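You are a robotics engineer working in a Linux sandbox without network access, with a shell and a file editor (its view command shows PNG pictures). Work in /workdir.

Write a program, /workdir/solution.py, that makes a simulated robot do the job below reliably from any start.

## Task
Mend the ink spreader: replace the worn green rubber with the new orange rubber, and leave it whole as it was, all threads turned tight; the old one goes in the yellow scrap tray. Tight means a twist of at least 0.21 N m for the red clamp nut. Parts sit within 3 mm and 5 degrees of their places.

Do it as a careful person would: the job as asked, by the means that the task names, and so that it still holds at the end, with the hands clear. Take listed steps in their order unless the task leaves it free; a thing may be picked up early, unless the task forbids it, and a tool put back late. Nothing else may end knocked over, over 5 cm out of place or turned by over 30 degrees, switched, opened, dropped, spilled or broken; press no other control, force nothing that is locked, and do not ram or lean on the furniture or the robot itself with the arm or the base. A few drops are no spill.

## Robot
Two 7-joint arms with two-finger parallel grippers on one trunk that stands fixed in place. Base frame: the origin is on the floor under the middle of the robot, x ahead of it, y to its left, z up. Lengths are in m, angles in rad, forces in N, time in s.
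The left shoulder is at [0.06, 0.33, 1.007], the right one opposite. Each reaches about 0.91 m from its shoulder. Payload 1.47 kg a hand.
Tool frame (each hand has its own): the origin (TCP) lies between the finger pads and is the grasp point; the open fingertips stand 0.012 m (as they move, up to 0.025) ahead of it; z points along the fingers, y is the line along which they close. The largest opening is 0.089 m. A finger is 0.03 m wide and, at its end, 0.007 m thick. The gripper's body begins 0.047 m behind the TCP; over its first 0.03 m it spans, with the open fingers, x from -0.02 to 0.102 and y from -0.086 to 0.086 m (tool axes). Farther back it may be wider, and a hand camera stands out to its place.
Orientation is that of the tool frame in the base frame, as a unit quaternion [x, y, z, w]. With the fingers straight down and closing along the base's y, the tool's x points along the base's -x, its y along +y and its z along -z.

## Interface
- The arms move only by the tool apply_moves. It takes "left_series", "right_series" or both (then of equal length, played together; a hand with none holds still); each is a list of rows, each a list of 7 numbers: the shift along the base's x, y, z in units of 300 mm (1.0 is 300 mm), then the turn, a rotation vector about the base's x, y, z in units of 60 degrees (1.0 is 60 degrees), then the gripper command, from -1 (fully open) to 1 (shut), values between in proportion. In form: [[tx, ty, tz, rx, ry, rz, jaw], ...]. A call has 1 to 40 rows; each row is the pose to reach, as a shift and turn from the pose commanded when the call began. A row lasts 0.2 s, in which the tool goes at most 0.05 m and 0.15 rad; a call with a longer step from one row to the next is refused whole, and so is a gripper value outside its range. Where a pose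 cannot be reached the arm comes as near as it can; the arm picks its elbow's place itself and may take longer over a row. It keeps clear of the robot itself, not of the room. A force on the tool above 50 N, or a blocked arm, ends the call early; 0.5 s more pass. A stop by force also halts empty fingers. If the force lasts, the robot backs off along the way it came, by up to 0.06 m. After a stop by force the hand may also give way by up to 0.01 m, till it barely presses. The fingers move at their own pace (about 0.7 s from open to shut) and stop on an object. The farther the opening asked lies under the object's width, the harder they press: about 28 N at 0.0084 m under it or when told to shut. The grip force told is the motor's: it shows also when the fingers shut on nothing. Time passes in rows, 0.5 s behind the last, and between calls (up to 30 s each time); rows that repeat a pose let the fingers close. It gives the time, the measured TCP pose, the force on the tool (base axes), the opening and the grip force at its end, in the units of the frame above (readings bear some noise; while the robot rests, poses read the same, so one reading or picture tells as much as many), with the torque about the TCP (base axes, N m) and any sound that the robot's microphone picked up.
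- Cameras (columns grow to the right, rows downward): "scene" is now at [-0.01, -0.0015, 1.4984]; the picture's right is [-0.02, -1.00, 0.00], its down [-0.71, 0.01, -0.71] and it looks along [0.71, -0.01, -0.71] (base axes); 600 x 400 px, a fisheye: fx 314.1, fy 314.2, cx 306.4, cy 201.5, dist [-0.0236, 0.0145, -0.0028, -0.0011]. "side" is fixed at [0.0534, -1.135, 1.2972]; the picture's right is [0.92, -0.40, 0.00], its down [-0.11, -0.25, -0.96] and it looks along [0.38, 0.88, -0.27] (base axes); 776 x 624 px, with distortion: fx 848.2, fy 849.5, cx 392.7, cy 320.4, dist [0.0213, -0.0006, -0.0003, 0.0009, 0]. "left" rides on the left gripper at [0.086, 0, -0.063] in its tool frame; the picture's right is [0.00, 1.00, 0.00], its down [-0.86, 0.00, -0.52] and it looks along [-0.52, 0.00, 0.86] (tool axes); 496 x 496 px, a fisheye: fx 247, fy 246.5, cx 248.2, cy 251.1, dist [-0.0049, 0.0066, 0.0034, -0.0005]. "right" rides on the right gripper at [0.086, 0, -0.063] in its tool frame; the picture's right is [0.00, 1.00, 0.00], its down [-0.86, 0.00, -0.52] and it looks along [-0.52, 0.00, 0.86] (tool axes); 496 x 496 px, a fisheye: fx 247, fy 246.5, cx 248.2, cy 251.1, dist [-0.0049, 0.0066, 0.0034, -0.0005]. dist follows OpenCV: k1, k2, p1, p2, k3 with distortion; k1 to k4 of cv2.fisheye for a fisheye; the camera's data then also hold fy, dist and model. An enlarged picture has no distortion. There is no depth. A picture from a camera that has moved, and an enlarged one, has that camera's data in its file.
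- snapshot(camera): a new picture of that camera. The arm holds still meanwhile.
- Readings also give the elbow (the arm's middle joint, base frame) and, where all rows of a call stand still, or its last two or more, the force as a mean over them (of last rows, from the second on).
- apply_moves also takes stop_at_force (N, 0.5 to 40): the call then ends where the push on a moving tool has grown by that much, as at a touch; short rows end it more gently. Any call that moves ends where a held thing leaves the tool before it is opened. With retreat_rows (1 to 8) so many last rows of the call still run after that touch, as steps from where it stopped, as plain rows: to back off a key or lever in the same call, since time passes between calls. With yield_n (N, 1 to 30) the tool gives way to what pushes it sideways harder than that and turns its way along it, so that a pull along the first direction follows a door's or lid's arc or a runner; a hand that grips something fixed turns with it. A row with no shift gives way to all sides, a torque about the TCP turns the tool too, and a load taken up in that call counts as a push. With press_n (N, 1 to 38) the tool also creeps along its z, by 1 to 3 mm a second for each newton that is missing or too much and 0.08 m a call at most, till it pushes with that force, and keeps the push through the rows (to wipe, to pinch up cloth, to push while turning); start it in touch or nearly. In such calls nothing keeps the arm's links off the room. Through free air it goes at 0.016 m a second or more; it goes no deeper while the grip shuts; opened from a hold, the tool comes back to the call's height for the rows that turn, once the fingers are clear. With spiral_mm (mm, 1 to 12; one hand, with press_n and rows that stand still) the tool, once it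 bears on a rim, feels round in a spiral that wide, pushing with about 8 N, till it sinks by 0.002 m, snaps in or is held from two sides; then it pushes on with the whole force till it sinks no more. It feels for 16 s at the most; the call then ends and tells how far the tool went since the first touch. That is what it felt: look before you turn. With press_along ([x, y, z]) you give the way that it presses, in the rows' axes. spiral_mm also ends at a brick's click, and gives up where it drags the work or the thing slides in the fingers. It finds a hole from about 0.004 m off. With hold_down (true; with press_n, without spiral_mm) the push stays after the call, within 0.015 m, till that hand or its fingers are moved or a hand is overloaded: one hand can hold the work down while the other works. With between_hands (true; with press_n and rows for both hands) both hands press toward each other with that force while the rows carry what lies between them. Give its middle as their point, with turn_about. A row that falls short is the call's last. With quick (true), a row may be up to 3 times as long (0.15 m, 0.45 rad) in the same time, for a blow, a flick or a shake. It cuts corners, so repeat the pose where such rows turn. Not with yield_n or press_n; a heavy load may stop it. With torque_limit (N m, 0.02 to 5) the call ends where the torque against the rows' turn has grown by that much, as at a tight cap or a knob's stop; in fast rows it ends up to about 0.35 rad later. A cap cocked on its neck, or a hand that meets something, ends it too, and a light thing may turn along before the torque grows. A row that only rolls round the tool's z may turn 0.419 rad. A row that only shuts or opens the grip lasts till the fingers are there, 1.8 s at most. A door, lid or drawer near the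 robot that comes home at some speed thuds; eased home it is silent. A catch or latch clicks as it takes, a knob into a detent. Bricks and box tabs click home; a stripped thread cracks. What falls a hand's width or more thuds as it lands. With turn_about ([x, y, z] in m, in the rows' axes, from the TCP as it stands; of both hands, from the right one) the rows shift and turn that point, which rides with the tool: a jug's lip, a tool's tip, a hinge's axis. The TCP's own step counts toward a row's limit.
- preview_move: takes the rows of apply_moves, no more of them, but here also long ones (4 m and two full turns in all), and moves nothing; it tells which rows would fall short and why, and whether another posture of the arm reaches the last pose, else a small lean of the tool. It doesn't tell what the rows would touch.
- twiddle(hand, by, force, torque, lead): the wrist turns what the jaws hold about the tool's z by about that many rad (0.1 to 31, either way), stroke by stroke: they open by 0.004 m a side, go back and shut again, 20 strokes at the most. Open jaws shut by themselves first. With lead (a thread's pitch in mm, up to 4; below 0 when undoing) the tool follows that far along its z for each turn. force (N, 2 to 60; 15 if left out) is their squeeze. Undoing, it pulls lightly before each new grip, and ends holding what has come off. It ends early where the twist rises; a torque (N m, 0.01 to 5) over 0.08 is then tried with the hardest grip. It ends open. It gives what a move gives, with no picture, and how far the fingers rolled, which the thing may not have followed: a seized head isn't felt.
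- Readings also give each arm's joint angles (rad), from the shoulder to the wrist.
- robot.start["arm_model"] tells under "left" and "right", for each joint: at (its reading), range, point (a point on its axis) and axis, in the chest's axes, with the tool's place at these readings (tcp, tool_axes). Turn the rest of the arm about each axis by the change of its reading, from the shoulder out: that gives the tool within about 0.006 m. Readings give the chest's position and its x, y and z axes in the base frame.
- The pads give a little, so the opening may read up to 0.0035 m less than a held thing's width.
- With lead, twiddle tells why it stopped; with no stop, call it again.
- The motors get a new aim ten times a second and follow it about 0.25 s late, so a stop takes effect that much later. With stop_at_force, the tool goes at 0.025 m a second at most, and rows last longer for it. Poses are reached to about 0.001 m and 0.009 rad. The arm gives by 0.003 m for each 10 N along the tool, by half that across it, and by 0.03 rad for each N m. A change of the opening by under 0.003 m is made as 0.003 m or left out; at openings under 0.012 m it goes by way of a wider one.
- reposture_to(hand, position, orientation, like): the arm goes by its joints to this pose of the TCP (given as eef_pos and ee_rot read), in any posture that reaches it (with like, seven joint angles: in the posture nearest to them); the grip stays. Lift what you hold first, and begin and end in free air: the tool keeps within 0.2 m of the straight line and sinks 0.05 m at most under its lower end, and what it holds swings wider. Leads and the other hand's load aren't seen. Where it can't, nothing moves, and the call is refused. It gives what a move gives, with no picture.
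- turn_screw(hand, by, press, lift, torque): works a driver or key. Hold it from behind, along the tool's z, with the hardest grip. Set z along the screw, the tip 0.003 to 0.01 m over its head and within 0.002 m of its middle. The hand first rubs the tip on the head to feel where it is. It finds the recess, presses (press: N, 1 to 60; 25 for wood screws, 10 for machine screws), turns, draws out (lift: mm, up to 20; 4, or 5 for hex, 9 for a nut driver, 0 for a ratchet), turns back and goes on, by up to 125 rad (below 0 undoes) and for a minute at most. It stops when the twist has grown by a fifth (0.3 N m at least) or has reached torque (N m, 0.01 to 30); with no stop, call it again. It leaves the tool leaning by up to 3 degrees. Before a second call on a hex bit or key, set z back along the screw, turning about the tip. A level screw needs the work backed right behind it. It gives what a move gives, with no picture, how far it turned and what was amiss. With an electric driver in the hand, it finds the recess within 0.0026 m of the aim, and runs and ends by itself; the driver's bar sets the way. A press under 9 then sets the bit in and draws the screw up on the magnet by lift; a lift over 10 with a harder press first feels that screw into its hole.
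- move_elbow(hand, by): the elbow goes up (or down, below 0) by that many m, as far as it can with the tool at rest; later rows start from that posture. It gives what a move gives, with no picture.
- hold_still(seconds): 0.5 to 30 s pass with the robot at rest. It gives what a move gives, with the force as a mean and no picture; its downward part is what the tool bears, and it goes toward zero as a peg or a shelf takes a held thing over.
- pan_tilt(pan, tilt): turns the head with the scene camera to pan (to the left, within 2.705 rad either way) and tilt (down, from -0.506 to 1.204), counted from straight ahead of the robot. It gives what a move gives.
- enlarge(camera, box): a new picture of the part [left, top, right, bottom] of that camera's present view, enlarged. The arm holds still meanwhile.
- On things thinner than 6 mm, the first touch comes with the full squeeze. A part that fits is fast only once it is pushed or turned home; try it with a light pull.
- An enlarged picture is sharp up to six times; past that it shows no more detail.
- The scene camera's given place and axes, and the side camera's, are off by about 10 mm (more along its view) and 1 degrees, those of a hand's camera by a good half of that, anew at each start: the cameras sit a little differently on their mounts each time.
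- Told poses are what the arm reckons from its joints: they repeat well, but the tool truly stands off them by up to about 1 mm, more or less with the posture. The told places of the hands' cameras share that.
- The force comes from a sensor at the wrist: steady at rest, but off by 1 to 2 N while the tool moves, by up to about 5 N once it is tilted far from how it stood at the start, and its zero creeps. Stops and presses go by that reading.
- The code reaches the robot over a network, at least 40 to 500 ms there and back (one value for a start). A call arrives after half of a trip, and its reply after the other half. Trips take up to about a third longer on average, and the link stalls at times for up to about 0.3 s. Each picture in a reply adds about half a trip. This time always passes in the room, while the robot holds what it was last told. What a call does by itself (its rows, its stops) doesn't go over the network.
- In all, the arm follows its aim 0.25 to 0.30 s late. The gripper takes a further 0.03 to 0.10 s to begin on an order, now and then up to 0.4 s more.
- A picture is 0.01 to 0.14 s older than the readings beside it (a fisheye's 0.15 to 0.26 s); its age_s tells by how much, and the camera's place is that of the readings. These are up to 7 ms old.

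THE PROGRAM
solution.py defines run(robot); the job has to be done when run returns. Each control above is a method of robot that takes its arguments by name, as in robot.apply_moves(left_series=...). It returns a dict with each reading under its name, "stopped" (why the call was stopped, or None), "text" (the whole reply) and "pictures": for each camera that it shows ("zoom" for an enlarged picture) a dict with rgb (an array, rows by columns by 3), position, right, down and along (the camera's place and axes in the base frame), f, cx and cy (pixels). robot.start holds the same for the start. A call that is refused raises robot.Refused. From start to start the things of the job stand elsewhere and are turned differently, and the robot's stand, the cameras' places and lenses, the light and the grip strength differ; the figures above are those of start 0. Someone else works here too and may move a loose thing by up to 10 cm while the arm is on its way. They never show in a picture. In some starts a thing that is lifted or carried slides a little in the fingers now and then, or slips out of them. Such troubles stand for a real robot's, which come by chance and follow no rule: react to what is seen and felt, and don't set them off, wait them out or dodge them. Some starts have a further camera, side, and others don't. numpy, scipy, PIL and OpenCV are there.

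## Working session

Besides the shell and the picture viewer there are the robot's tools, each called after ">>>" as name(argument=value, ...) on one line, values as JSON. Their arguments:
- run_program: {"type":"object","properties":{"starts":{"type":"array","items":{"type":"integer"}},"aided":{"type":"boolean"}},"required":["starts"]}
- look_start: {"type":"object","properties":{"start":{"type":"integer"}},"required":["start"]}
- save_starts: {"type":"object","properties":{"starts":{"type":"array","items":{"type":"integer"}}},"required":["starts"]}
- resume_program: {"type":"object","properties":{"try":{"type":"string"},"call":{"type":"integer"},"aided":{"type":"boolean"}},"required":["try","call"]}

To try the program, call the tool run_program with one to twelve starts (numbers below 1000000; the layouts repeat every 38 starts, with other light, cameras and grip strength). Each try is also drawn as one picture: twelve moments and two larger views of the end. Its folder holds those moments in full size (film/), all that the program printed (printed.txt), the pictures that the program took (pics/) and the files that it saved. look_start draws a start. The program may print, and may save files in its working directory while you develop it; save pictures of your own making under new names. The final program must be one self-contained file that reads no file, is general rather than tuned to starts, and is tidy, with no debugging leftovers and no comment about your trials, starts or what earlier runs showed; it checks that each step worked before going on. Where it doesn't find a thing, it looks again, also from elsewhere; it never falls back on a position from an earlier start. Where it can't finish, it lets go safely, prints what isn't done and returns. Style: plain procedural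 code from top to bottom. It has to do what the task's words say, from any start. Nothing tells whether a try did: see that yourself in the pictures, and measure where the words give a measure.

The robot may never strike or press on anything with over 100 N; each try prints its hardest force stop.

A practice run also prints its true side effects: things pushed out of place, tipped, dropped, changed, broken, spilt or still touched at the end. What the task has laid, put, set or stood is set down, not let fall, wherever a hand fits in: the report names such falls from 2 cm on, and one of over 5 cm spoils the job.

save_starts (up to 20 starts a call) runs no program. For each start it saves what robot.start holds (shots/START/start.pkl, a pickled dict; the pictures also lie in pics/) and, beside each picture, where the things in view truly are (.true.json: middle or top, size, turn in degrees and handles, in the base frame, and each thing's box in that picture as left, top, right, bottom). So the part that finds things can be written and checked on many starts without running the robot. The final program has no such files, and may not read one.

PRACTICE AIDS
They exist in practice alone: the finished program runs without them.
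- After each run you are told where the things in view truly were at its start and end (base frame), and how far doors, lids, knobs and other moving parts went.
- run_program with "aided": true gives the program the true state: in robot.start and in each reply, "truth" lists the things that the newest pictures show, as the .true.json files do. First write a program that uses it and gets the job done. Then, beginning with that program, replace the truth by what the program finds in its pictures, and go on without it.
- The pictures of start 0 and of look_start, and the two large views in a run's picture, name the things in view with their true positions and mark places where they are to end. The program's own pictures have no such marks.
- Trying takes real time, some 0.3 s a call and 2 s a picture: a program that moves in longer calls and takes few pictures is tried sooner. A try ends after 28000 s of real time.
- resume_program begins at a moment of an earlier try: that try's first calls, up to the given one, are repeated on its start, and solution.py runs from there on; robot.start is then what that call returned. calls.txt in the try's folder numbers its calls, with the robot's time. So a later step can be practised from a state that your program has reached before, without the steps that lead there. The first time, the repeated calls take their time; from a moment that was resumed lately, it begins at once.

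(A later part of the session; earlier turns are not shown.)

>>> run_program(starts=[1,8,16,24,29,34], aided=true)

```text
start 1: the program ran to its end; ended at 48 s after 31 calls; force stops 0; side effects: none; picture: runs/007_start1/film.png
truly, at the start (base frame, m): spreader holder middle [0.657, 0.029, 0.868], turned -121.0 degrees; new orange rubber middle [0.612, 0.339, 0.87], turned -103.0 degrees; clamp bar middle [0.626, 0.047, 0.871], turned -121.0 degrees; red clamp nut middle [0.662, 0.109, 0.881], turned -121.0 degrees; red clamp nut middle [0.589, -0.015, 0.881], turned -121.0 degrees; worn green rubber middle [0.618, 0.052, 0.862], turned -121.0 degrees; scrap top [0.602, -0.25, 0.854], turned -90.0 degrees; rubber stock board middle [0.612, 0.339, 0.858], turned -103.0 degrees; yellow scrap tray middle [0.602, -0.25, 0.862], turned -90.0 degrees
truly, at the end (base frame, m): spreader holder middle [0.657, 0.029, 0.868], turned -121.0 degrees; new orange rubber middle [0.612, 0.339, 0.87], turned -103.0 degrees; clamp bar middle [0.626, 0.047, 0.871], turned -121.0 degrees; red clamp nut middle [0.662, 0.109, 0.881], turned -121.0 degrees; red clamp nut middle [0.589, -0.015, 0.881], turned -121.0 degrees; worn green rubber middle [0.618, 0.052, 0.862], turned -121.0 degrees; scrap top [0.602, -0.25, 0.854], turned -90.0 degrees; yellow scrap tray middle [0.602, -0.25, 0.862], turned -90.0 degrees; rubber stock board middle [0.612, 0.339, 0.858], turned -103.0 degrees; first near wing screw middle [0.438, -0.596, 0.875], turned to 0.0 degrees (shut 0.0, open 180.0); first near register stop middle [0.442, -0.596, 0.843], slid to 0.0 (shut -0.04, open 0.04); front panel of the first station middle [0.677, -0.582, 0.85], its own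 corners [[0.638, -0.425, 0.85], [0.634, -0.725, 0.85], [0.74, -0.749, 0.85], [0.752, -0.431, 0.85]], 100% lying open
truly, parts that move: first near register stop slides from -40 (shut) to 40 (open) mm: 0 at the start, 0 to 0 on the way, 0 at the end; first near wing screw turns from 0 (shut) to 180 (open) degrees: 0 at the start, 0 to 0 on the way, 0 at the end
, 0.1, 0.1] T=[-0.02, 0.01, 0.0] w=0.0889 g=0.1 q=[1.185, 0.749, -1.079, 1.23, 0.648, 1.508, -0.302] stop=None
cal r t=12.8 p=[ 0.5889 -0.0143  1.0003] yaw=98.8 F=[0.4, 0.0, 0.3] T=[-0.01, 0.07, -0.01] w=0.0889 g=0.0 q=[1.251, 0.895, -1.326, 1.204, 0.862, 1.618, 1.532] stop=None
cal r t=15.2 p=[ 0.5888 -0.0149  0.9299] yaw=59.1 F=[0.5, 0.1, 0.2] T=[-0.02, 0.06, -0.01] w=0.0889 g=0.0 q=[1.332, 1.035, -1.4, 1.361, 1.014, 1.532, 2.138] stop=None
cal r t=18.8 p=[ 0.5891 -0.0143  0.9303] yaw=149.0 F=[0.3, -0.2, 0.0] T=[0.02, 0.04, 0.0] w=0.0889 g=0.1 q=[1.279, 0.888, -1.194, 1.368, 0.815, 1.421, 0.648] stop=None
cal r t=22.4 p=[ 0.5893 -0.0145  0.9306] yaw=-120.9 F=[0.2, 0.0, 0.2] T=[-0.01, 0.04, 0.0] w=0.0889 g=0.1 q=[1.19, 0.752, -0.974, 1.391, 0.621, 1.321, -0.836] stop=None
up r t=23.6 p=[ 0.5891 -0.0155  0.99  ] yaw=-120.9 F=[-0.2, 0.1, -0.4] T=[-0.02, -0.02, 0.01] w=0.0889 g=0.1 q=[1.148, 0.705, -0.974, 1.26, 0.569, 1.457, -0.796] stop=None
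away r t=26.2 p=[ 0.4497 -0.2998  1.0497] yaw=-89.8 F=[0.4, -0.5, 0.0] T=[0.06, 0.06, 0.0] w=0.0889 g=0.0 q=[1.311, -0.614, -0.942, 2.082, -0.489, 1.466, -1.051] stop=None
cal l t=28.5 p=[0.6629 0.1086 1.0003] yaw=29.8 F=[0.0, -0.3, 0.0] T=[0.04, 0.0, 0.0] w=0.0889 g=0.0 q=[2.995, -0.829, -2.155, 1.019, -0.667, 1.58, -1.976] stop=None
cal l t=31.3 p=[0.6634 0.1091 1.0002] yaw=88.8 F=[0.1, -0.1, -0.1] T=[0.01, 0.01, 0.0] w=0.0889 g=0.0 q=[3.049, -0.785, -2.292, 1.014, -0.56, 1.552, -0.991] stop=None
cal l t=35.3 p=[0.6629 0.1094 1.0003] yaw=-160.9 F=[-0.1, 0.2, -0.2] T=[-0.03, -0.01, -0.01] w=0.0889 g=0.1 q=[3.033, -0.792, -2.262, 1.021, -0.578, 1.552, 0.942] stop=None
cal l t=37.5 p=[0.6633 0.1086 0.9296] yaw=-121.0 F=[0.1, 0.0, 0.1] T=[-0.01, 0.03, -0.01] w=0.0889 g=0.1 q=[2.96, -0.822, -2.248, 1.22, -0.625, 1.374, 1.689] stop=None
cal l t=41.0 p=[0.6633 0.1088 0.93  ] yaw=149.0 F=[0.1, 0.3, -0.3] T=[-0.04, 0.01, -0.01] w=0.0889 g=0.0 q=[2.866, -0.937, -2.012, 1.206, -0.822, 1.457, 0.199] stop=None
cal l t=44.7 p=[0.663  0.1085 0.9297] yaw=59.1 F=[-0.1, 0.2, 0.1] T=[-0.03, -0.01, -0.01] w=0.0889 g=0.0 q=[2.82, -1.059, -1.813, 1.189, -1.009, 1.559, -1.309] stop=None
up l t=45.9 p=[0.6626 0.1084 0.9898] yaw=59.1 F=[0.1, 0.0, -0.2] T=[-0.01, 0.01, 0.0] w=0.0889 g=0.1 q=[2.892, -1.005, -1.794, 1.031, -0.976, 1.684, -1.36] stop=None
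away l t=48.1 p=[0.4498 0.3001 1.0506] yaw=90.0 F=[0.0, 0.2, 0.1] T=[-0.03, 0.01, -0.02] w=0.0889 g=0.0 q=[1.571, -0.866, -1.012, 2.051, -0.703, 1.628, -0.853] stop=None
real 71.77758145332336

start 8: the program ran to its end; ended at 50 s after 31 calls; force stops 0; side effects: none; picture: runs/007_start8/film.png
truly, at the start (base frame, m): spreader holder middle [0.699, -0.09, 0.868], turned -95.0 degrees; new orange rubber middle [0.667, 0.182, 0.87], turned -81.0 degrees; clamp bar middle [0.663, -0.087, 0.871], turned -95.0 degrees; red clamp nut middle [0.669, -0.015, 0.881], turned -95.0 degrees; red clamp nut middle [0.656, -0.158, 0.881], turned -95.0 degrees; worn green rubber middle [0.654, -0.086, 0.862], turned -95.0 degrees; scrap top [0.662, -0.392, 0.854], turned -93.0 degrees; rubber stock board middle [0.667, 0.182, 0.858], turned -81.0 degrees
truly, at the end (base frame, m): spreader holder middle [0.699, -0.09, 0.868], turned -95.0 degrees; new orange rubber middle [0.667, 0.182, 0.87], turned -81.0 degrees; clamp bar middle [0.663, -0.087, 0.871], turned -95.0 degrees; red clamp nut middle [0.669, -0.015, 0.881], turned -95.0 degrees; red clamp nut middle [0.656, -0.158, 0.881], turned -95.0 degrees; worn green rubber middle [0.654, -0.086, 0.862], turned -95.0 degrees; scrap top [0.662, -0.392, 0.854], turned -93.0 degrees; yellow scrap tray middle [0.662, -0.392, 0.862], turned -93.0 degrees; rubber stock board middle [0.667, 0.182, 0.858], turned -81.0 degrees
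5.0 F=[0.2, 0.0, 0.0] T=[0.0, 0.03, 0.0] w=0.0888 g=0.0 q=[0.892, 0.759, -1.047, 1.187, 0.639, 1.524, -1.004] stop=None
cal r t=12.4 p=[ 0.657  -0.1593  1.0001] yaw=125.2 F=[0.0, 0.0, 0.0] T=[0.01, 0.0, 0.0] w=0.0888 g=0.0 q=[0.972, 0.916, -1.332, 1.169, 0.881, 1.632, 0.817] stop=None
cal r t=14.6 p=[ 0.657  -0.1585  0.9304] yaw=85.2 F=[0.1, -0.1, 0.2] T=[0.02, 0.01, 0.0] w=0.0888 g=0.1 q=[1.047, 1.035, -1.379, 1.325, 1.005, 1.536, 1.44] stop=None
cal r t=18.2 p=[ 0.6569 -0.1594  0.9308] yaw=175.1 F=[-0.1, -0.1, 0.2] T=[0.03, -0.02, 0.0] w=0.0888 g=0.1 q=[1.005, 0.906, -1.199, 1.339, 0.831, 1.435, -0.065] stop=None
cal r t=21.8 p=[ 0.6568 -0.1588  0.9307] yaw=-94.9 F=[0.0, 0.0, 0.1] T=[-0.02, 0.0, 0.0] w=0.0888 g=0.2 q=[0.908, 0.757, -0.949, 1.363, 0.613, 1.326, -1.539] stop=None
up r t=23.1 p=[ 0.6565 -0.1582  0.99  ] yaw=-94.8 F=[-0.1, 0.3, -0.2] T=[-0.05, -0.01, 0.0] w=0.0888 g=0.0 q=[0.883, 0.737, -0.993, 1.222, 0.599, 1.478, -1.515] stop=None
away r t=25.2 p=[ 0.4494 -0.3     1.0499] yaw=-90.2 F=[-0.2, 0.0, 0.1] T=[-0.01, -0.01, 0.0] w=0.0888 g=0.0 q=[2.14, 0.52, -2.286, 2.098, 0.393, 1.41, -1.848] stop=None
cal l t=27.7 p=[0.634  0.0047 1.0004] yaw=30.2 F=[0.0, 0.2, -0.2] T=[-0.03, -0.02, 0.0] w=0.0888 g=0.0 q=[0.557, 0.749, -0.087, 0.871, 0.061, 1.522, -2.124] stop=None
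cal l t=31.1 p=[0.6339 0.0043 1.0007] yaw=115.1 F=[0.1, 0.1, -0.1] T=[-0.02, 0.02, 0.01] w=0.0888 g=0.1 q=[0.679, 0.768, -0.339, 0.866, 0.236, 1.536, -0.712] stop=None
cal l t=35.3 p=[0.6344 0.0048 1.0001] yaw=-135.1 F=[0.0, -0.2, -0.2] T=[0.04, 0.01, 0.0] w=0.0888 g=0.0 q=[0.782, 0.805, -0.574, 0.864, 0.403, 1.559, 1.14] stop=None
cal l t=37.5 p=[ 0.6515 -0.0054  0.9302] yaw=-94.9 F=[-0.3, 0.1, 0.0] T=[-0.01, -0.04, 0.01] w=0.0888 g=0.1 q=[0.829, 0.932, -0.686, 0.895, 0.539, 1.459, 1.792] stop=None
cal l t=41.1 p=[ 0.6517 -0.0053  0.9303] yaw=175.2 F=[-0.1, -0.1, 0.0] T=[0.02, -0.01, 0.0] w=0.0888 g=0.1 q=[0.74, 0.885, -0.469, 0.901, 0.361, 1.424, 0.288] stop=None
cal l t=44.8 p=[ 0.652  -0.0053  0.9304] yaw=85.1 F=[-0.2, 0.1, -0.5] T=[-0.02, -0.03, 0.0] w=0.0888 g=0.0 q=[0.607, 0.841, -0.183, 0.923, 0.14, 1.384, -1.199] stop=None
up l t=46.0 p=[ 0.6528 -0.0052  0.9903] yaw=85.1 F=[-0.4, 0.1, -0.3] T=[-0.01, -0.06, 0.0] w=0.0888 g=0.0 q=[0.567, 0.942, -0.166, 0.567, 0.134, 1.635, -1.18] stop=None
away l t=49.5 p=[0.4504 0.2988 1.0499] yaw=90.0 F=[0.1, 0.2, -0.5] T=[-0.03, 0.01, 0.0] w=0.0888 g=0.0 q=[0.56, -0.323, -0.412, 2.1, -0.127, 1.346, -1.374] stop=None
real 71.32245373725891

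start 16: the program ran to its end; ended at 48 s after 31 calls; force stops 0; side effects: none; picture: runs/007_start16/film.png
truly, at the start (base frame, m): spreader holder middle [0.669, -0.085, 0.868], turned -140.0 degrees; new orange rubber middle [0.66, 0.235, 0.87], turned -80.0 degrees; clamp bar middle [0.645, -0.057, 0.871], turned -140.0 degrees; red clamp nut middle [0.7, -0.01, 0.881], turned -140.0 degrees; red clamp nut middle [0.59, -0.104, 0.881], turned -140.0 degrees; worn green rubber middle [0.639, -0.05, 0.862], turned -140.0 degrees; scrap top [0.652, -0.35, 0.854], turned -90.0 degrees; rubber stock board middle [0.66, 0.235, 0.858], turned -80.0 degrees; yellow scrap tray middle [0.652, -0.35, 0.862], turned -90.0 degrees
truly, at the end (base frame, m): spreader holder middle [0.669, -0.085, 0.868], turned -140.0 degrees; new orange rubber middle [0.66, 0.235, 0.87], turned -80.0 degrees; clamp bar middle [0.645, -0.057, 0.871], turned -140.0 degrees; red clamp nut middle [0.7, -0.01, 0.881], turned -140.0 degrees; red clamp nut middle [0.59, -0.104, 0.881], turned -140.0 degrees; worn green rubber middle [0.639, -0.05, 0.862], turned -140.0 degrees; scrap top [0.652, -0.35, 0.854], turned -90.0 degrees; yellow scrap tray middle [0.652, -0.35, 0.862], turned -90.0 degrees; rubber stock board middle [0.66, 0.235, 0.858], turned -80.0 degrees; first near wing screw middle [0.488, -0.696, 0.875], turned to 0.0 degrees (shut 0.0, open 180.0); first near register stop middle [0.492, -0.696, 0.843], slid to 0.0 (shut -0.04, open 0.04)
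truly, parts that move: first near wing screw turns from 0 (shut) to 180 (open) degrees: 0 at the start, 0 to 0 on the way, 0 at the end; first near register stop slides from -40 (shut) to 40 (open) mm: 0 at the start, 0 to 0 on the way, 0 at the end
0 F=[0.0, -0.3, 0.1] T=[0.05, 0.01, -0.01] w=0.0888 g=0.1 q=[1.271, 0.686, -1.257, 1.464, 0.651, 1.456, -0.162] stop=None
cal r t=13.0 p=[ 0.5897 -0.1035  0.9999] yaw=80.0 F=[-0.1, -0.1, 0.1] T=[0.02, -0.01, 0.0] w=0.0888 g=0.1 q=[1.318, 0.913, -1.52, 1.435, 0.911, 1.613, 1.632] stop=None
cal r t=15.2 p=[ 0.5893 -0.1031  0.9302] yaw=39.9 F=[-0.2, 0.0, 0.2] T=[-0.01, -0.02, 0.0] w=0.0888 g=0.0 q=[1.36, 1.059, -1.536, 1.567, 1.058, 1.543, 2.255] stop=None
cal r t=18.9 p=[ 0.59   -0.1029  0.9297] yaw=130.1 F=[-0.2, -0.1, 0.0] T=[0.01, -0.02, 0.0] w=0.0888 g=0.0 q=[1.335, 0.892, -1.372, 1.578, 0.881, 1.414, 0.757] stop=None
cal r t=22.5 p=[ 0.5896 -0.1027  0.9301] yaw=-140.2 F=[0.0, -0.3, 0.1] T=[0.05, 0.0, 0.0] w=0.0888 g=0.1 q=[1.253, 0.693, -1.14, 1.602, 0.651, 1.278, -0.691] stop=None
up r t=23.7 p=[ 0.5896 -0.1032  0.99  ] yaw=-140.2 F=[-0.2, 0.0, -0.1] T=[0.01, -0.02, -0.01] w=0.0888 g=0.0 q=[1.253, 0.651, -1.194, 1.491, 0.607, 1.41, -0.66] stop=None
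away r t=25.8 p=[ 0.4494 -0.3003  1.05  ] yaw=-90.1 F=[-0.6, -0.5, 0.1] T=[0.06, -0.06, 0.0] w=0.0888 g=0.1 q=[2.208, 0.476, -2.328, 2.096, 0.349, 1.4, -1.81] stop=None
cal l t=28.2 p=[0.6428 0.0199 0.9996] yaw=29.7 F=[-0.2, 0.2, -0.2] T=[-0.03, -0.01, -0.01] w=0.0888 g=0.0 q=[0.789, 0.826, -0.658, 0.855, 0.466, 1.574, -2.314] stop=None
cal l t=30.4 p=[0.6428 0.0203 1.0001] yaw=70.0 F=[0.0, 0.1, 0.0] T=[-0.02, 0.01, -0.02] w=0.0888 g=0.0 q=[0.829, 0.857, -0.777, 0.845, 0.557, 1.6, -1.641] stop=None
cal l t=34.4 p=[0.6423 0.0203 1.    ] yaw=-179.9 F=[0.0, 0.0, 0.0] T=[0.0, -0.01, -0.02] w=0.0888 g=0.1 q=[0.888, 0.922, -0.983, 0.829, 0.726, 1.656, 0.227] stop=None
cal l t=36.7 p=[0.6601 0.0111 0.9299] yaw=-140.1 F=[0.0, 0.1, 0.0] T=[-0.02, 0.02, 0.0] w=0.0888 g=0.0 q=[0.913, 1.049, -1.045, 0.873, 0.848, 1.56, 0.885] stop=None
cal l t=40.3 p=[0.6606 0.0111 0.9302] yaw=130.0 F=[-0.4, 0.1, -0.2] T=[-0.02, -0.04, -0.03] w=0.0888 g=0.0 q=[0.855, 0.979, -0.841, 0.883, 0.668, 1.497, -0.634] stop=None
cal l t=43.9 p=[0.6602 0.0101 0.9299] yaw=40.0 F=[-0.1, 0.1, -0.1] T=[-0.02, -0.01, -0.01] w=0.0888 g=0.1 q=[0.794, 0.927, -0.663, 0.897, 0.52, 1.454, -2.155] stop=None
up l t=45.1 p=[0.6603 0.0099 0.9906] yaw=40.0 F=[-0.1, 0.1, -0.2] T=[-0.01, 0.01, 0.0] w=0.0888 g=0.0 q=[0.668, 0.986, -0.618, 0.559, 0.506, 1.677, -2.089] stop=None
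away l t=47.8 p=[0.4496 0.2995 1.0497] yaw=90.1 F=[-0.3, 0.1, 0.1] T=[-0.02, -0.03, 0.0] w=0.0888 g=0.2 q=[1.141, -0.51, -0.85, 2.098, -0.379, 1.405, -1.147] stop=None
real 59.00344634056091

start 24: the program ran to its end; ended at 50 s after 31 calls; force stops 0; side effects: none; picture: runs/007_start24/film.png
truly, at the start (base frame, m): spreader holder middle [0.726, 0.091, 0.868], turned -97.0 degrees; new orange rubber middle [0.643, 0.372, 0.87], turned -93.0 degrees; clamp bar middle [0.69, 0.095, 0.871], turned -97.0 degrees; red clamp nut middle [0.698, 0.166, 0.881], turned -97.0 degrees; red clamp nut middle [0.681, 0.024, 0.881], turned -97.0 degrees; worn green rubber middle [0.681, 0.096, 0.862], turned -97.0 degrees; scrap top [0.631, -0.186, 0.854], turned -88.0 degrees; yellow scrap tray middle [0.631, -0.186, 0.862], turned -88.0 degrees
truly, at the end (base frame, m): spreader holder middle [0.726, 0.091, 0.868], turned -97.0 degrees; new orange rubber middle [0.643, 0.372, 0.87], turned -93.0 degrees; clamp bar middle [0.69, 0.095, 0.871], turned -97.0 degrees; red clamp nut middle [0.698, 0.166, 0.881], turned -97.0 degrees; red clamp nut middle [0.681, 0.024, 0.881], turned -97.0 degrees; worn green rubber middle [0.681, 0.096, 0.862], turned -97.0 degrees; scrap top [0.631, -0.186, 0.854], turned -88.0 degrees; rubber stock board middle [0.643, 0.372, 0.858], turned -93.0 degrees; yellow scrap tray middle [0.631, -0.186, 0.862], turned -88.0 degrees; first near wing screw middle [0.488, -0.546, 0.875], turned to 0.0 degrees (shut 0.0, open 180.0); first near register stop middle [0.493, -0.546, 0.843], slid to 0.0 (shut -0.04, open 0.04); front panel of the first station middle [0.727, -0.532, 0.85], its own corners [[0.688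, -0.374, 0.85], [0.684, -0.675, 0.85], [0.79, -0.699, 0.85], [0.802, -0.38, 0.85]], 100% lying open
truly, parts that move: first near wing screw turns from 0 (shut) to 180 (open) degrees: 0 at the start, 0 to 0 on the way, 0 at the end; first near register stop slides from -40 (shut) to 40 (open) mm: 0 at the start, 0 to 0 on the way, 0 at the end
32 -0.0037  1.0003] yaw=-126.8 F=[-0.4, -0.2, -0.1] T=[0.04, -0.06, 0.01] w=0.0888 g=0.1 q=[0.768, 0.801, -0.541, 0.859, 0.38, 1.56, -0.56] stop=None
cal r t=12.6 p=[ 0.6335 -0.0036  1.0012] yaw=123.0 F=[-0.2, 0.0, 0.6] T=[0.0, -0.03, 0.0] w=0.0888 g=0.0 q=[0.866, 0.862, -0.803, 0.843, 0.579, 1.607, 1.295] stop=None
cal r t=14.9 p=[0.6505 0.0062 0.9304] yaw=82.8 F=[0.0, 0.1, 0.0] T=[-0.01, 0.01, 0.0] w=0.0888 g=0.0 q=[0.906, 0.995, -0.901, 0.887, 0.717, 1.51, 1.95] stop=None
cal r t=18.5 p=[0.6505 0.0062 0.9297] yaw=173.0 F=[0.2, -0.2, -0.3] T=[0.02, 0.02, 0.0] w=0.0888 g=0.1 q=[0.833, 0.932, -0.686, 0.895, 0.536, 1.459, 0.433] stop=None
cal r t=22.2 p=[0.6508 0.0062 0.9305] yaw=-97.0 F=[0.0, 0.1, 0.1] T=[-0.02, -0.01, 0.0] w=0.0888 g=0.1 q=[0.742, 0.874, -0.461, 0.918, 0.351, 1.41, -1.072] stop=None
up r t=23.4 p=[0.6509 0.0066 0.9907] yaw=-97.0 F=[-0.5, 0.0, -0.2] T=[0.01, -0.07, 0.01] w=0.0888 g=0.1 q=[0.649, 0.955, -0.428, 0.576, 0.346, 1.649, -1.026] stop=None
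away r t=26.3 p=[ 0.4496 -0.2999  1.0499] yaw=-90.2 F=[0.0, 0.0, 0.1] T=[0.01, 0.01, 0.0] w=0.0888 g=0.2 q=[0.848, -0.389, -0.644, 2.103, -0.236, 1.361, -1.278] stop=None
cal l t=28.7 p=[0.6986 0.1667 1.0002] yaw=29.7 F=[-0.1, 0.1, 0.3] T=[0.0, -0.03, 0.0] w=0.0888 g=0.1 q=[0.585, 0.848, -0.756, 0.852, 0.543, 1.595, -2.58] stop=None
cal l t=32.2 p=[0.6987 0.1661 1.0004] yaw=112.8 F=[-0.1, 0.0, 0.0] T=[0.0, -0.02, 0.0] w=0.0888 g=0.0 q=[0.646, 0.897, -0.93, 0.848, 0.679, 1.63, -1.173] stop=None
cal l t=36.2 p=[0.6984 0.1667 1.0005] yaw=-136.9 F=[-0.2, 0.3, 0.2] T=[-0.05, -0.03, 0.0] w=0.0888 g=0.0 q=[0.702, 0.981, -1.168, 0.836, 0.881, 1.7, 0.695] stop=None
cal l t=38.5 p=[0.6986 0.1668 0.93  ] yaw=-96.9 F=[-0.1, 0.0, 0.3] T=[0.0, -0.01, 0.0] w=0.0888 g=0.2 q=[0.831, 1.063, -1.25, 1.066, 0.981, 1.566, 1.302] stop=None
cal l t=42.1 p=[0.6983 0.1668 0.9304] yaw=173.0 F=[-0.3, 0.3, 0.0] T=[-0.05, -0.04, -0.01] w=0.0888 g=0.1 q=[0.789, 0.972, -1.073, 1.077, 0.815, 1.492, -0.222] stop=None
cal l t=45.7 p=[0.6987 0.1667 0.9299] yaw=83.2 F=[0.0, 0.2, 0.0] T=[-0.03, 0.0, 0.0] w=0.0888 g=0.1 q=[0.712, 0.881, -0.859, 1.087, 0.632, 1.421, -1.724] stop=None
up l t=47.0 p=[0.6981 0.1661 0.9892] yaw=83.1 F=[-0.6, -0.2, -0.7] T=[-0.01, -0.1, 0.0] w=0.0888 g=0.0 q=[0.634, 0.866, -0.836, 0.897, 0.599, 1.58, -1.676] stop=None
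away l t=50.0 p=[0.4511 0.2995 1.05  ] yaw=90.1 F=[0.0, -0.3, 0.0] T=[0.03, -0.01, 0.0] w=0.0888 g=0.1 q=[1.201, -0.531, -0.887, 2.086, -0.41, 1.424, -1.119] stop=None
real 71.48181796073914

start 29: the program ran to its end; ended at 59 s after 31 calls; force stops 0; side effects: none; picture: runs/007_start29/film.png
truly, at the start (base frame, m): spreader holder middle [0.459, 0.06, 0.868], turned -86.0 degrees; new orange rubber middle [0.517, 0.331, 0.87], turned -90.0 degrees; clamp bar middle [0.423, 0.057, 0.871], turned -86.0 degrees; red clamp nut middle [0.418, 0.129, 0.881], turned -86.0 degrees; red clamp nut middle [0.428, -0.015, 0.881], turned -86.0 degrees; worn green rubber middle [0.414, 0.056, 0.862], turned -86.0 degrees; scrap top [0.487, -0.24, 0.854], turned -98.0 degrees; yellow scrap tray middle [0.487, -0.24, 0.862], turned -98.0 degrees; rubber stock board middle [0.517, 0.331, 0.858], turned -90.0 degrees
truly, at the end (base frame, m): spreader holder middle [0.459, 0.06, 0.868], turned -86.0 degrees; new orange rubber middle [0.517, 0.331, 0.87], turned -90.0 degrees; clamp bar middle [0.423, 0.057, 0.871], turned -86.0 degrees; red clamp nut middle [0.418, 0.129, 0.881], turned -86.0 degrees; red clamp nut middle [0.428, -0.015, 0.881], turned -86.0 degrees; worn green rubber middle [0.414, 0.056, 0.862], turned -86.0 degrees; scrap top [0.487, -0.24, 0.854], turned -98.0 degrees; yellow scrap tray middle [0.487, -0.24, 0.862], turned -98.0 degrees; rubber stock board middle [0.517, 0.331, 0.858], turned -90.0 degrees; first near wing screw middle [0.338, -0.596, 0.875], turned to 0.0 degrees (shut 0.0, open 180.0); front panel of the first station middle [0.577, -0.582, 0.85], its own corners [[0.538, -0.425, 0.85], [0.534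, -0.725, 0.85], [0.64, -0.749, 0.85], [0.652, -0.431, 0.85]], 100% lying open; first near register stop middle [0.342, -0.596, 0.843], slid to 0.0 (shut -0.04, open 0.04)
truly, parts that move: first near register stop slides from -40 (shut) to 40 (open) mm: 0 at the start, 0 to 0 on the way, 0 at the end; first near wing screw turns from 0 (shut) to 180 (open) degrees: 0 at the start, 0 to 0 on the way, 0 at the end
15.9 F=[0.0, 0.1, 0.0] T=[-0.02, 0.0, 0.0] w=0.0888 g=0.0 q=[0.988, 0.031, -0.283, 1.911, 0.005, 1.203, -0.415] stop=None
cal r t=15.2 p=[ 0.4281 -0.015   0.9997] yaw=134.4 F=[-0.1, 0.1, 0.1] T=[-0.01, -0.02, 0.0] w=0.0888 g=0.0 q=[0.96, 0.033, -0.258, 1.909, 0.012, 1.204, 1.496] stop=None
cal r t=18.2 p=[ 0.4281 -0.0146  0.93  ] yaw=94.1 F=[0.0, -0.2, 0.3] T=[0.03, 0.0, 0.0] w=0.0888 g=0.2 q=[0.958, 0.094, -0.257, 2.042, 0.03, 1.014, 2.187] stop=None
cal r t=22.6 p=[ 0.4284 -0.015   0.9302] yaw=-175.8 F=[0.0, 0.1, -0.2] T=[-0.01, 0.01, 0.0] w=0.0888 g=0.0 q=[0.859, 0.089, -0.157, 2.046, 0.019, 1.009, 0.62] stop=None
cal r t=27.0 p=[ 0.4283 -0.015   0.9302] yaw=-86.1 F=[-0.3, 0.3, 0.1] T=[-0.05, -0.03, 0.0] w=0.0888 g=0.1 q=[0.768, 0.087, -0.061, 2.046, 0.003, 1.009, -0.934] stop=None
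up r t=29.0 p=[ 0.428  -0.015   0.9897] yaw=-86.1 F=[-0.1, 0.3, -0.2] T=[-0.05, -0.01, 0.01] w=0.0888 g=0.1 q=[0.761, 0.035, -0.052, 1.934, 0.0, 1.175, -0.93] stop=None
away r t=31.7 p=[ 0.4493 -0.3002  1.0499] yaw=-89.9 F=[-0.3, 0.2, -0.1] T=[-0.03, -0.03, 0.0] w=0.0888 g=0.1 q=[0.578, -0.335, -0.429, 2.108, -0.136, 1.342, -1.372] stop=None
cal l t=33.8 p=[0.4176 0.1289 0.9998] yaw=30.0 F=[0.2, 0.3, 0.1] T=[-0.03, 0.04, 0.0] w=0.0888 g=0.0 q=[1.471, -0.346, -0.855, 2.166, -0.272, 1.223, -1.874] stop=None
cal l t=38.3 p=[0.418  0.1291 1.    ] yaw=124.2 F=[0.1, 0.7, 0.0] T=[-0.1, 0.03, 0.01] w=0.0888 g=0.0 q=[1.222, -0.279, -0.644, 2.173, -0.176, 1.197, -0.312] stop=None
cal l t=43.1 p=[0.4179 0.1294 0.9997] yaw=-125.9 F=[0.1, 0.2, 0.1] T=[-0.03, 0.01, 0.0] w=0.0888 g=0.1 q=[0.96, -0.241, -0.408, 2.176, -0.105, 1.187, 1.545] stop=None
cal l t=46.2 p=[0.4181 0.1291 0.9302] yaw=-86.0 F=[0.1, 0.5, 0.1] T=[-0.07, 0.04, 0.01] w=0.0888 g=0.1 q=[0.862, -0.161, -0.342, 2.316, -0.063, 0.979, 2.201] stop=None
cal l t=50.6 p=[0.418  0.1289 0.93  ] yaw=-176.2 F=[0.0, -0.2, 0.0] T=[0.03, 0.0, 0.0] w=0.0888 g=0.1 q=[1.018, -0.175, -0.489, 2.318, -0.096, 0.977, 0.654] stop=None
cal l t=55.0 p=[0.418  0.1295 0.9299] yaw=93.9 F=[0.4, 0.1, 0.3] T=[-0.02, 0.07, 0.01] w=0.0888 g=0.1 q=[1.178, -0.19, -0.644, 2.314, -0.134, 0.988, -0.883] stop=None
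up l t=57.0 p=[0.4176 0.1293 0.9897] yaw=93.9 F=[0.1, 0.3, 0.0] T=[-0.04, 0.02, 0.0] w=0.0888 g=0.0 q=[1.162, -0.26, -0.597, 2.197, -0.157, 1.166, -0.859] stop=None
away l t=59.0 p=[0.4494 0.3005 1.0497] yaw=89.8 F=[-0.2, 0.2, 0.3] T=[-0.02, 0.0, 0.0] w=0.0888 g=0.1 q=[1.051, -0.464, -0.794, 2.098, -0.326, 1.389, -1.201] stop=None
real 77.88089632987976

start 34: the program ran to its end; ended at 47 s after 31 calls; force stops 0; side effects: none; picture: runs/007_start34/film.png
truly, at the start (base frame, m): spreader holder middle [0.552, 0.001, 0.868], turned -50.0 degrees; new orange rubber middle [0.504, 0.28, 0.87], turned -84.0 degrees; clamp bar middle [0.524, -0.022, 0.871], turned -50.0 degrees; red clamp nut middle [0.478, 0.033, 0.881], turned -50.0 degrees; red clamp nut middle [0.57, -0.078, 0.881], turned -50.0 degrees; worn green rubber middle [0.517, -0.028, 0.862], turned -50.0 degrees; scrap top [0.503, -0.288, 0.854], turned -94.0 degrees; yellow scrap tray middle [0.503, -0.288, 0.862], turned -94.0 degrees; rubber stock board middle [0.504, 0.28, 0.858], turned -84.0 degrees
truly, at the end (base frame, m): spreader holder middle [0.552, 0.001, 0.868], turned -50.0 degrees; new orange rubber middle [0.504, 0.28, 0.87], turned -84.0 degrees; clamp bar middle [0.524, -0.022, 0.871], turned -50.0 degrees; red clamp nut middle [0.478, 0.033, 0.881], turned -50.0 degrees; red clamp nut middle [0.57, -0.078, 0.881], turned -50.0 degrees; worn green rubber middle [0.517, -0.028, 0.862], turned -50.0 degrees; scrap top [0.503, -0.288, 0.854], turned -94.0 degrees; yellow scrap tray middle [0.503, -0.288, 0.862], turned -94.0 degrees; rubber stock board middle [0.504, 0.28, 0.858], turned -84.0 degrees; first near wing screw middle [0.338,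 -0.646, 0.875], turned to 0.0 degrees (shut 0.0, open 180.0); front panel of the first station middle [0.577, -0.632, 0.85], its own corners [[0.538, -0.475, 0.85], [0.534, -0.775, 0.85], [0.64, -0.799, 0.85], [0.652, -0.481, 0.85]], 100% lying open; first near register stop middle [0.342, -0.646, 0.843], slid to 0.0 (shut -0.04, open 0.04); small squeegee middle [0.687, 0.62, 0.884], turned -90.0 degrees
truly, parts that move: first near wing screw turns from 0 (shut) to 180 (open) degrees: 0 at the start, 0 to 0 on the way, 0 at the end; first near register stop slides from -40 (shut) to 40 (open) mm: 0 at the start, 0 to 0 on the way, 0 at the end
yaw=-79.9 F=[0.1, 0.0, 0.0] T=[-0.01, 0.02, 0.0] w=0.0887 g=0.0 q=[0.991, 0.389, -0.665, 1.527, 0.248, 1.309, -1.447] stop=None
cal r t=10.6 p=[ 0.5699 -0.077   1.0003] yaw=170.0 F=[0.2, 0.2, 0.0] T=[-0.03, 0.03, 0.0] w=0.0887 g=0.0 q=[1.234, 0.51, -1.018, 1.513, 0.44, 1.363, 0.358] stop=None
cal r t=12.8 p=[ 0.5705 -0.0776  0.9301] yaw=129.9 F=[0.1, 0.0, 0.0] T=[0.01, 0.01, 0.0] w=0.0887 g=0.0 q=[1.304, 0.635, -1.098, 1.642, 0.595, 1.241, 0.955] stop=None
cal r t=16.3 p=[ 0.5703 -0.0774  0.9302] yaw=-140.0 F=[0.2, 0.0, -0.1] T=[-0.01, 0.03, 0.0] w=0.0887 g=0.0 q=[1.127, 0.49, -0.819, 1.662, 0.382, 1.159, -0.485] stop=None
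cal r t=19.9 p=[ 0.5703 -0.0771  0.93  ] yaw=-49.9 F=[0.2, 0.0, 0.1] T=[-0.01, 0.02, 0.0] w=0.0887 g=0.1 q=[0.902, 0.407, -0.524, 1.677, 0.22, 1.115, -1.955] stop=None
up r t=21.0 p=[ 0.5702 -0.0772  0.9895] yaw=-49.9 F=[0.1, 0.0, -0.6] T=[0.0, 0.02, 0.0] w=0.0887 g=0.1 q=[0.922, 0.37, -0.564, 1.557, 0.201, 1.271, -1.941] stop=None
away r t=23.9 p=[ 0.4507 -0.2996  1.0497] yaw=-90.0 F=[0.0, -0.1, -0.1] T=[0.02, 0.01, 0.0] w=0.0887 g=0.1 q=[0.846, -0.387, -0.641, 2.103, -0.236, 1.358, -1.279] stop=None
cal l t=25.9 p=[0.4777 0.0332 0.9995] yaw=29.7 F=[-0.3, 0.0, 0.0] T=[-0.01, -0.05, 0.0] w=0.0887 g=0.1 q=[1.026, 0.138, -0.436, 1.794, 0.063, 1.225, -2.053] stop=None
cal l t=30.4 p=[0.4775 0.0336 1.    ] yaw=160.0 F=[-0.4, 0.2, -0.2] T=[-0.03, -0.05, 0.01] w=0.0887 g=0.0 q=[1.185, 0.147, -0.607, 1.798, 0.089, 1.223, 0.202] stop=None
cal l t=34.4 p=[0.478  0.0329 0.9999] yaw=-89.8 F=[-0.9, 0.1, -0.1] T=[-0.02, -0.12, 0.0] w=0.0887 g=0.0 q=[1.34, 0.168, -0.78, 1.796, 0.124, 1.225, 2.1] stop=None
cal l t=36.5 p=[0.4777 0.033  0.93  ] yaw=-50.1 F=[-0.3, 0.0, 0.0] T=[-0.01, -0.04, 0.01] w=0.0887 g=0.0 q=[1.417, 0.26, -0.864, 1.932, 0.222, 1.049, 2.73] stop=None
cal l t=40.1 p=[0.4776 0.0333 0.9302] yaw=-140.0 F=[-0.3, 0.0, -0.1] T=[0.0, -0.03, 0.0] w=0.0887 g=0.1 q=[1.197, 0.211, -0.618, 1.932, 0.14, 1.04, 1.216] stop=None
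cal l t=43.6 p=[0.4772 0.033  0.9296] yaw=129.9 F=[-0.3, 0.1, 0.1] T=[-0.03, -0.05, 0.0] w=0.0887 g=0.0 q=[1.072, 0.195, -0.482, 1.936, 0.101, 1.035, -0.328] stop=None
up l t=44.9 p=[0.4775 0.033  0.9899] yaw=129.9 F=[-0.4, 0.2, 0.3] T=[-0.04, -0.05, 0.01] w=0.0887 g=0.1 q=[1.065, 0.143, -0.475, 1.82, 0.066, 1.196, -0.304] stop=None
away l t=46.9 p=[0.449  0.3008 1.0495] yaw=89.8 F=[-0.3, 0.3, -0.2] T=[-0.05, -0.03, 0.01] w=0.0887 g=0.2 q=[0.923, -0.414, -0.707, 2.101, -0.262, 1.372, -1.258] stop=None
real 57.929932594299316
```

```bash
cd /workdir; ls runs runs/007*; grep -h -E "real|MOVED" runs/*/printed.txt
```

```text
runs:
003_start0
004_start0
005_start0
006_start0
007_start1
007_start16
007_start24
007_start29
007_start34
007_start8

runs/007_start1:
calls.txt
film
film.png
log.pkl
pics
printed.txt
solution.py

runs/007_start16:
calls.txt
film
film.png
log.pkl
pics
printed.txt
solution.py

runs/007_start24:
calls.txt
film
film.png
log.pkl
pics
printed.txt
solution.py

runs/007_start29:
calls.txt
film
film.png
log.pkl
pics
printed.txt
solution.py

runs/007_start34:
calls.txt
film
film.png
log.pkl
pics
printed.txt
solution.py

runs/007_start8:
calls.txt
film
film.png
log.pkl
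pics
printed.txt
solution.py
real 17.142897367477417
real 101.48788070678711
real 71.77758145332336
real 59.00344634056091
real 71.48181796073914
real 77.88089632987976
real 57.929932594299316
real 71.32245373725891
```

```bash
cd /workdir; cat > vis.py <<'EOF'
import numpy as np, cv2, pickle, json, glob
from scipy.spatial.transform import Rotation as Rot
from scipy.optimize import least_squares
from PIL import Image
np.set_printoptions(precision=4, suppress=True, linewidth=200)
def project(cam, pts):
    A = np.array([cam['right'], cam['down'], cam['along']])
    v = (np.asarray(pts) - cam['position']) @ A.T
    r = np.hypot(v[...,0], v[...,1]) + 1e-12
    if cam.get('model') == 'fisheye':
        th = np.arctan2(r, v[...,2]); k = cam['dist']; t2 = th*th
        s = th*(1 + t2*(k[0] + t2*(k[1] + t2*(k[2] + t2*k[3])))) / r
    else:
        s = 1/np.maximum(v[...,2], 1e-6)
    return np.stack([cam['cx'] + cam['f']*s*v[...,0], cam['cy'] + cam.get('fy', cam['f'])*s*v[...,1]], -1)
def topview(cam, c, yaw, half, z, res):
    u = np.array([-np.sin(yaw), np.cos(yaw), 0]); b = np.array([np.cos(yaw), np.sin(yaw), 0])
    nu, nb = int(half[0]/res), int(half[1]/res)
    U, B = np.meshgrid(-np.arange(-nu, nu+1)*res, -np.arange(-nb, nb+1)*res)
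    P = np.array([c[0], c[1], z]) + U[...,None]*u + B[...,None]*b
    px = project(cam, P).astype(np.float32)
    return cv2.remap(cam['rgb'], px[...,0], px[...,1], cv2.INTER_CUBIC)
def tile(ims, cols, out):
    h = max(i.shape[0] for i in ims); w = max(i.shape[1] for i in ims)
    W = np.zeros((h*((len(ims)+cols-1)//cols), w*cols, 3), np.uint8)
    for k,i in enumerate(ims):
        if i.ndim==2: i=np.dstack([i]*3)
        W[k//cols*h:k//cols*h+i.shape[0], k%cols*w:k%cols*w+i.shape[1]] = i
    Image.fromarray(W).save(out)
EOF
python3 - <<'EOF'
from vis import *
ims=[]
for d in sorted(glob.glob('runs/007_*')):
    log=pickle.load(open(d+'/log.pkl','rb'))
    for tag,h,p,r in log[:2]:
        ims.append(topview(p,[0.6,0.15 if h=='left' else -0.15],0,(0.42,0.28),0.86,0.0016))
tile(ims,4,'viz/a.png')
EOF
```

```text
(no output)
```

View /workdir/viz/a.png

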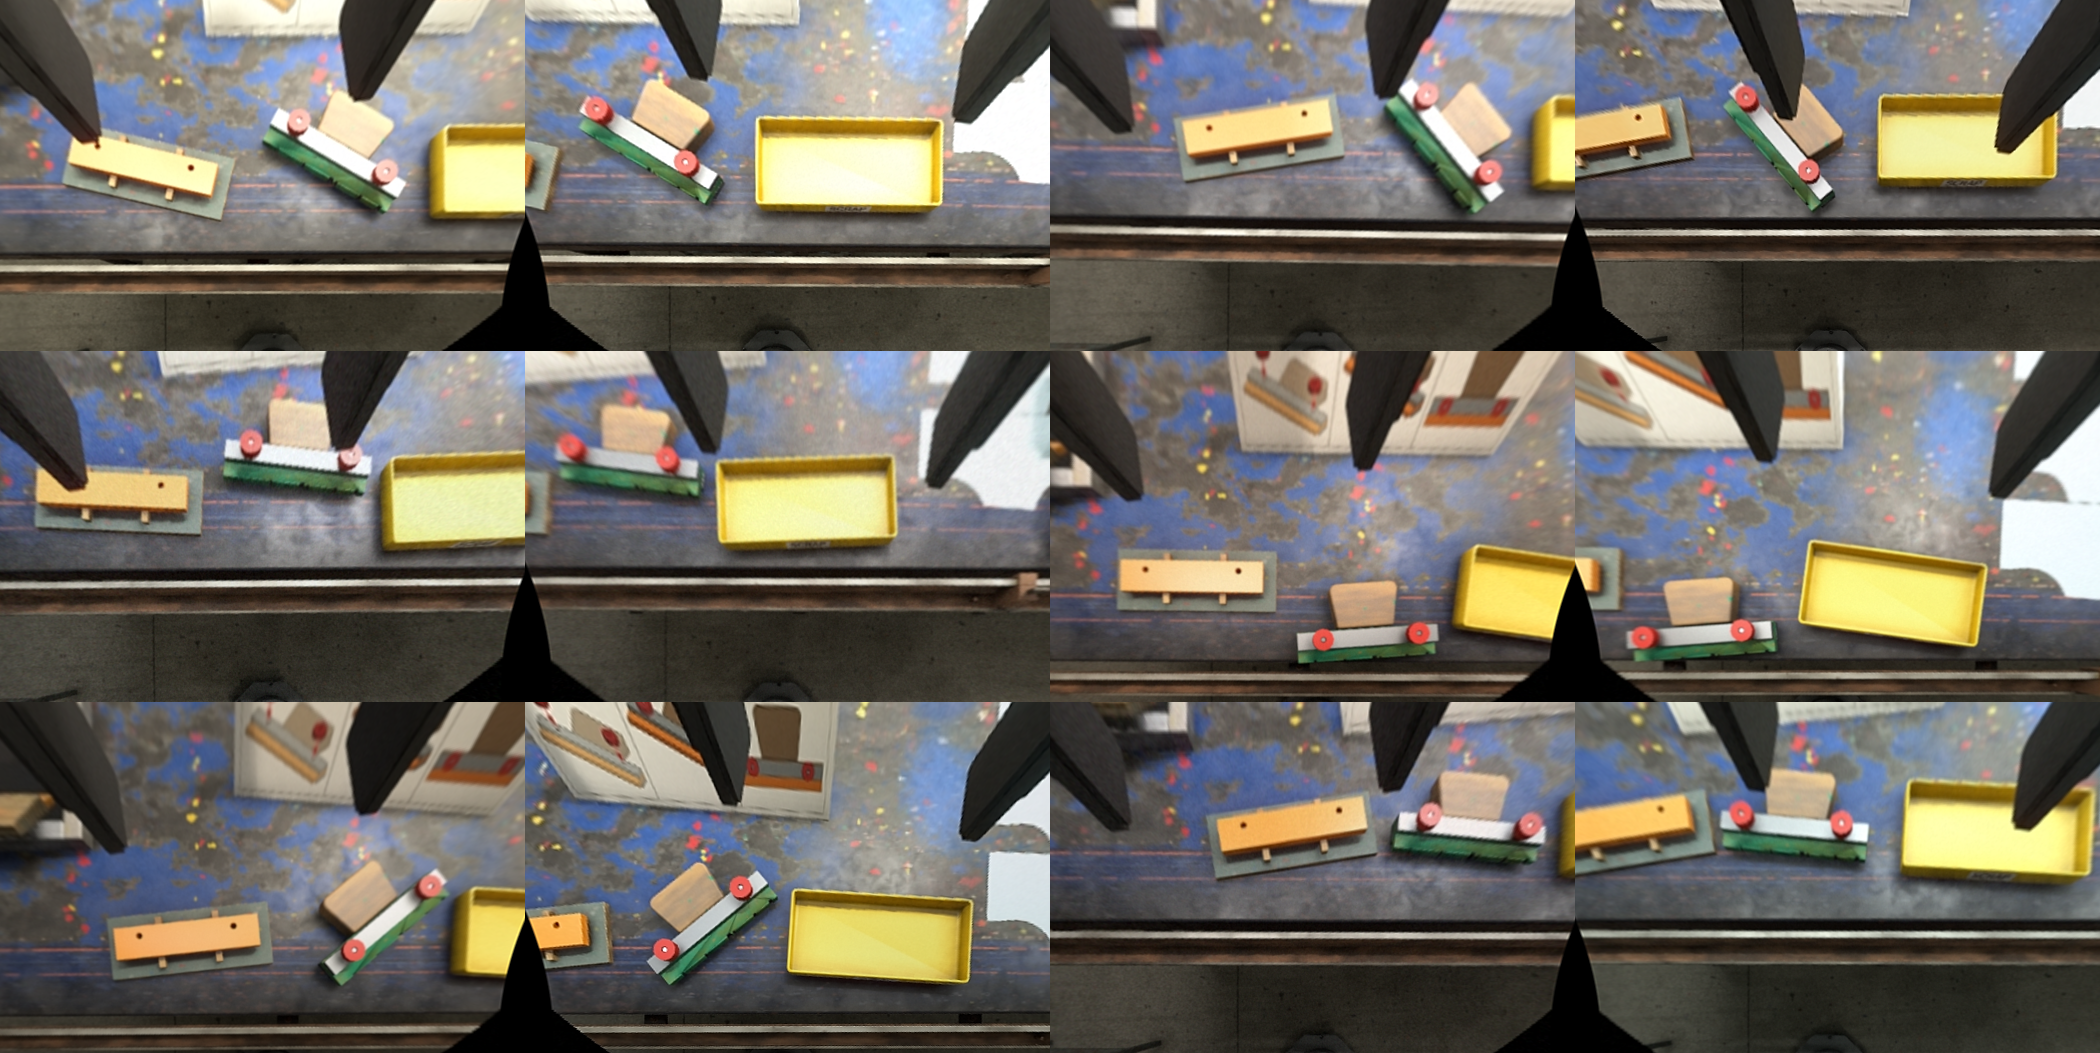

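```bash
cd /workdir; cat > cal_test.py <<'EOF'
from vis import *
def redness(im):
    f = im.astype(np.float32); R,G,B = f[...,0],f[...,1],f[...,2]
    return (R - G - np.maximum(G - B, 0)*1.0 - np.maximum(B-G,0)*0.5)/(R+25)
def nut_fine(cam, p, z):
    p = np.array(p[:2],float)
    for it in range(3):
        im = topview(cam, p, 0, (0.02,0.02), z, 0.00025).astype(np.float32)
        n = im.shape[0]//2; y,x = np.mgrid[-n:n+1,-n:n+1]*0.00025; r = np.hypot(x,y)
        q = im[...,0] - (im[...,1]+im[...,2])/2
        top = np.median(q[(r>0.0065)&(r<0.010)]); low = np.percentile(q[r<0.0045],60)
        w = np.clip(((top - q)/max(top-low,1) - 0.25)/0.5, 0, 1)*(r<0.0075)
        p += -np.array([(w*y).sum(), (w*x).sum()])/w.sum()
    return p, 2*np.sqrt(w.sum()/np.pi)*0.25, im.astype(np.uint8)
def nuts(cam, c, z):
    im = topview(cam, c, 0, (0.16,0.16), z, 0.001); m = np.clip((redness(im)-0.1)/0.12,0,1)
    y,x = np.mgrid[-22:23,-22:23]; r=np.hypot(x,y)
    f = lambda k: cv2.filter2D(m,-1,(k/k.sum()).astype(np.float32))
    s = f((r>6)&(r<14.5)) - 0.5*f(r<3) - 0.5*f((r>18)&(r<22))
    out=[]
    for k in range(2):
        i,j = np.unravel_index(s.argmax(), s.shape); v=s[i,j]
        if v>0.55: out.append((np.array(c[:2]) - np.array([i-160,j-160])*0.001, v))
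        cv2.circle(s,(int(j),int(i)),25,0,-1)
    return out
def fixed(cam, pose, x):
    R = pose[1].as_matrix(); c = dict(cam)
    D = R @ Rot.from_rotvec(x[3:6]).as_matrix() @ R.T
    c['position'] = cam['position'] + R @ x[:3]
    for k in ('right','down','along'): c[k] = D @ cam[k]
    return c
if __name__=='__main__':
  ims=[]; CAL={}
  for d in sorted(glob.glob('runs/007_*')):
    log=pickle.load(open(d+'/log.pkl','rb'))
    T=[np.array(t['centre']) for t in log[2][3]['truth'] if t['name']=='red clamp nut']; T.sort(key=lambda p:p[1])
    if len(T)<2: T=sorted([np.array(t['centre']) for t in log[1][3]['truth'] if t['name']=='red clamp nut'],key=lambda p:p[1])
    c=(T[0]+T[1])/2
    for hand in ('right','left'):
        obs=[]
        for tag,h,p,r in log[2:]:
            if h!=hand: continue
            pose=(np.array(r[h+'_eef_pos']),Rot.from_quat(r[h+'_ee_rot']))
            for q,v in nuts(p,c,0.888):
                q,dia,im=nut_fine(p,q,0.888); ims.append(im[20:-20,20:-20])
                k=int(np.linalg.norm(q-T[1][:2])<np.linalg.norm(q-T[0][:2]))
                if np.linalg.norm(q-T[k][:2])>0.03: print('far'); continue
                obs.append((p,pose,k,project(p,[*q,0.888]),dia,v))
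        def res(x):
            o=[]
            for p,pose,k,px,_,_ in obs:
                cc=fixed(p,pose,x); P=np.array([*x[6+2*k:8+2*k],0.888])
                o+=list((project(cc,P)-px)/cc['f']*np.linalg.norm(P-cc['position'])*1000)
            return np.r_[o, x[:3]/0.006*0.3, x[3:6]/0.01*0.3]
        s=least_squares(res,np.r_[np.zeros(6),T[0][:2],T[1][:2]],x_scale=0.001)
        x=s.x; CAL[d,hand]=x[:6]
        print(d[5:],hand,len(obs),'off',np.round(x[:3]*1000,1),'rot',np.round(np.degrees(x[3:6]),2),'rms %.2f'%np.sqrt(np.mean(s.fun[:-6]**2)),'err',np.round((x[6:]-np.r_[T[0][:2],T[1][:2]])*1000,1),'span %.1f'%(1000*np.linalg.norm(x[6:8]-x[8:10])),'dia %.1f'%np.median([o[4] for o in obs]), 'minscore %.2f'%min(o[5] for o in obs))
  tile(ims[::2],16,'viz/a.png'); pickle.dump(CAL,open('cal007.pkl','wb'))
EOF
python3 cal_test.py
```

```text
Traceback (most recent call last):
  File "/workdir/cal_test.py", line 43, in <module>
    pose=(np.array(r[h+'_eef_pos']),Rot.from_quat(r[h+'_ee_rot']))
                   ~^^^^^^^^^^^^^^
KeyError: 'right_eef_pos'
```

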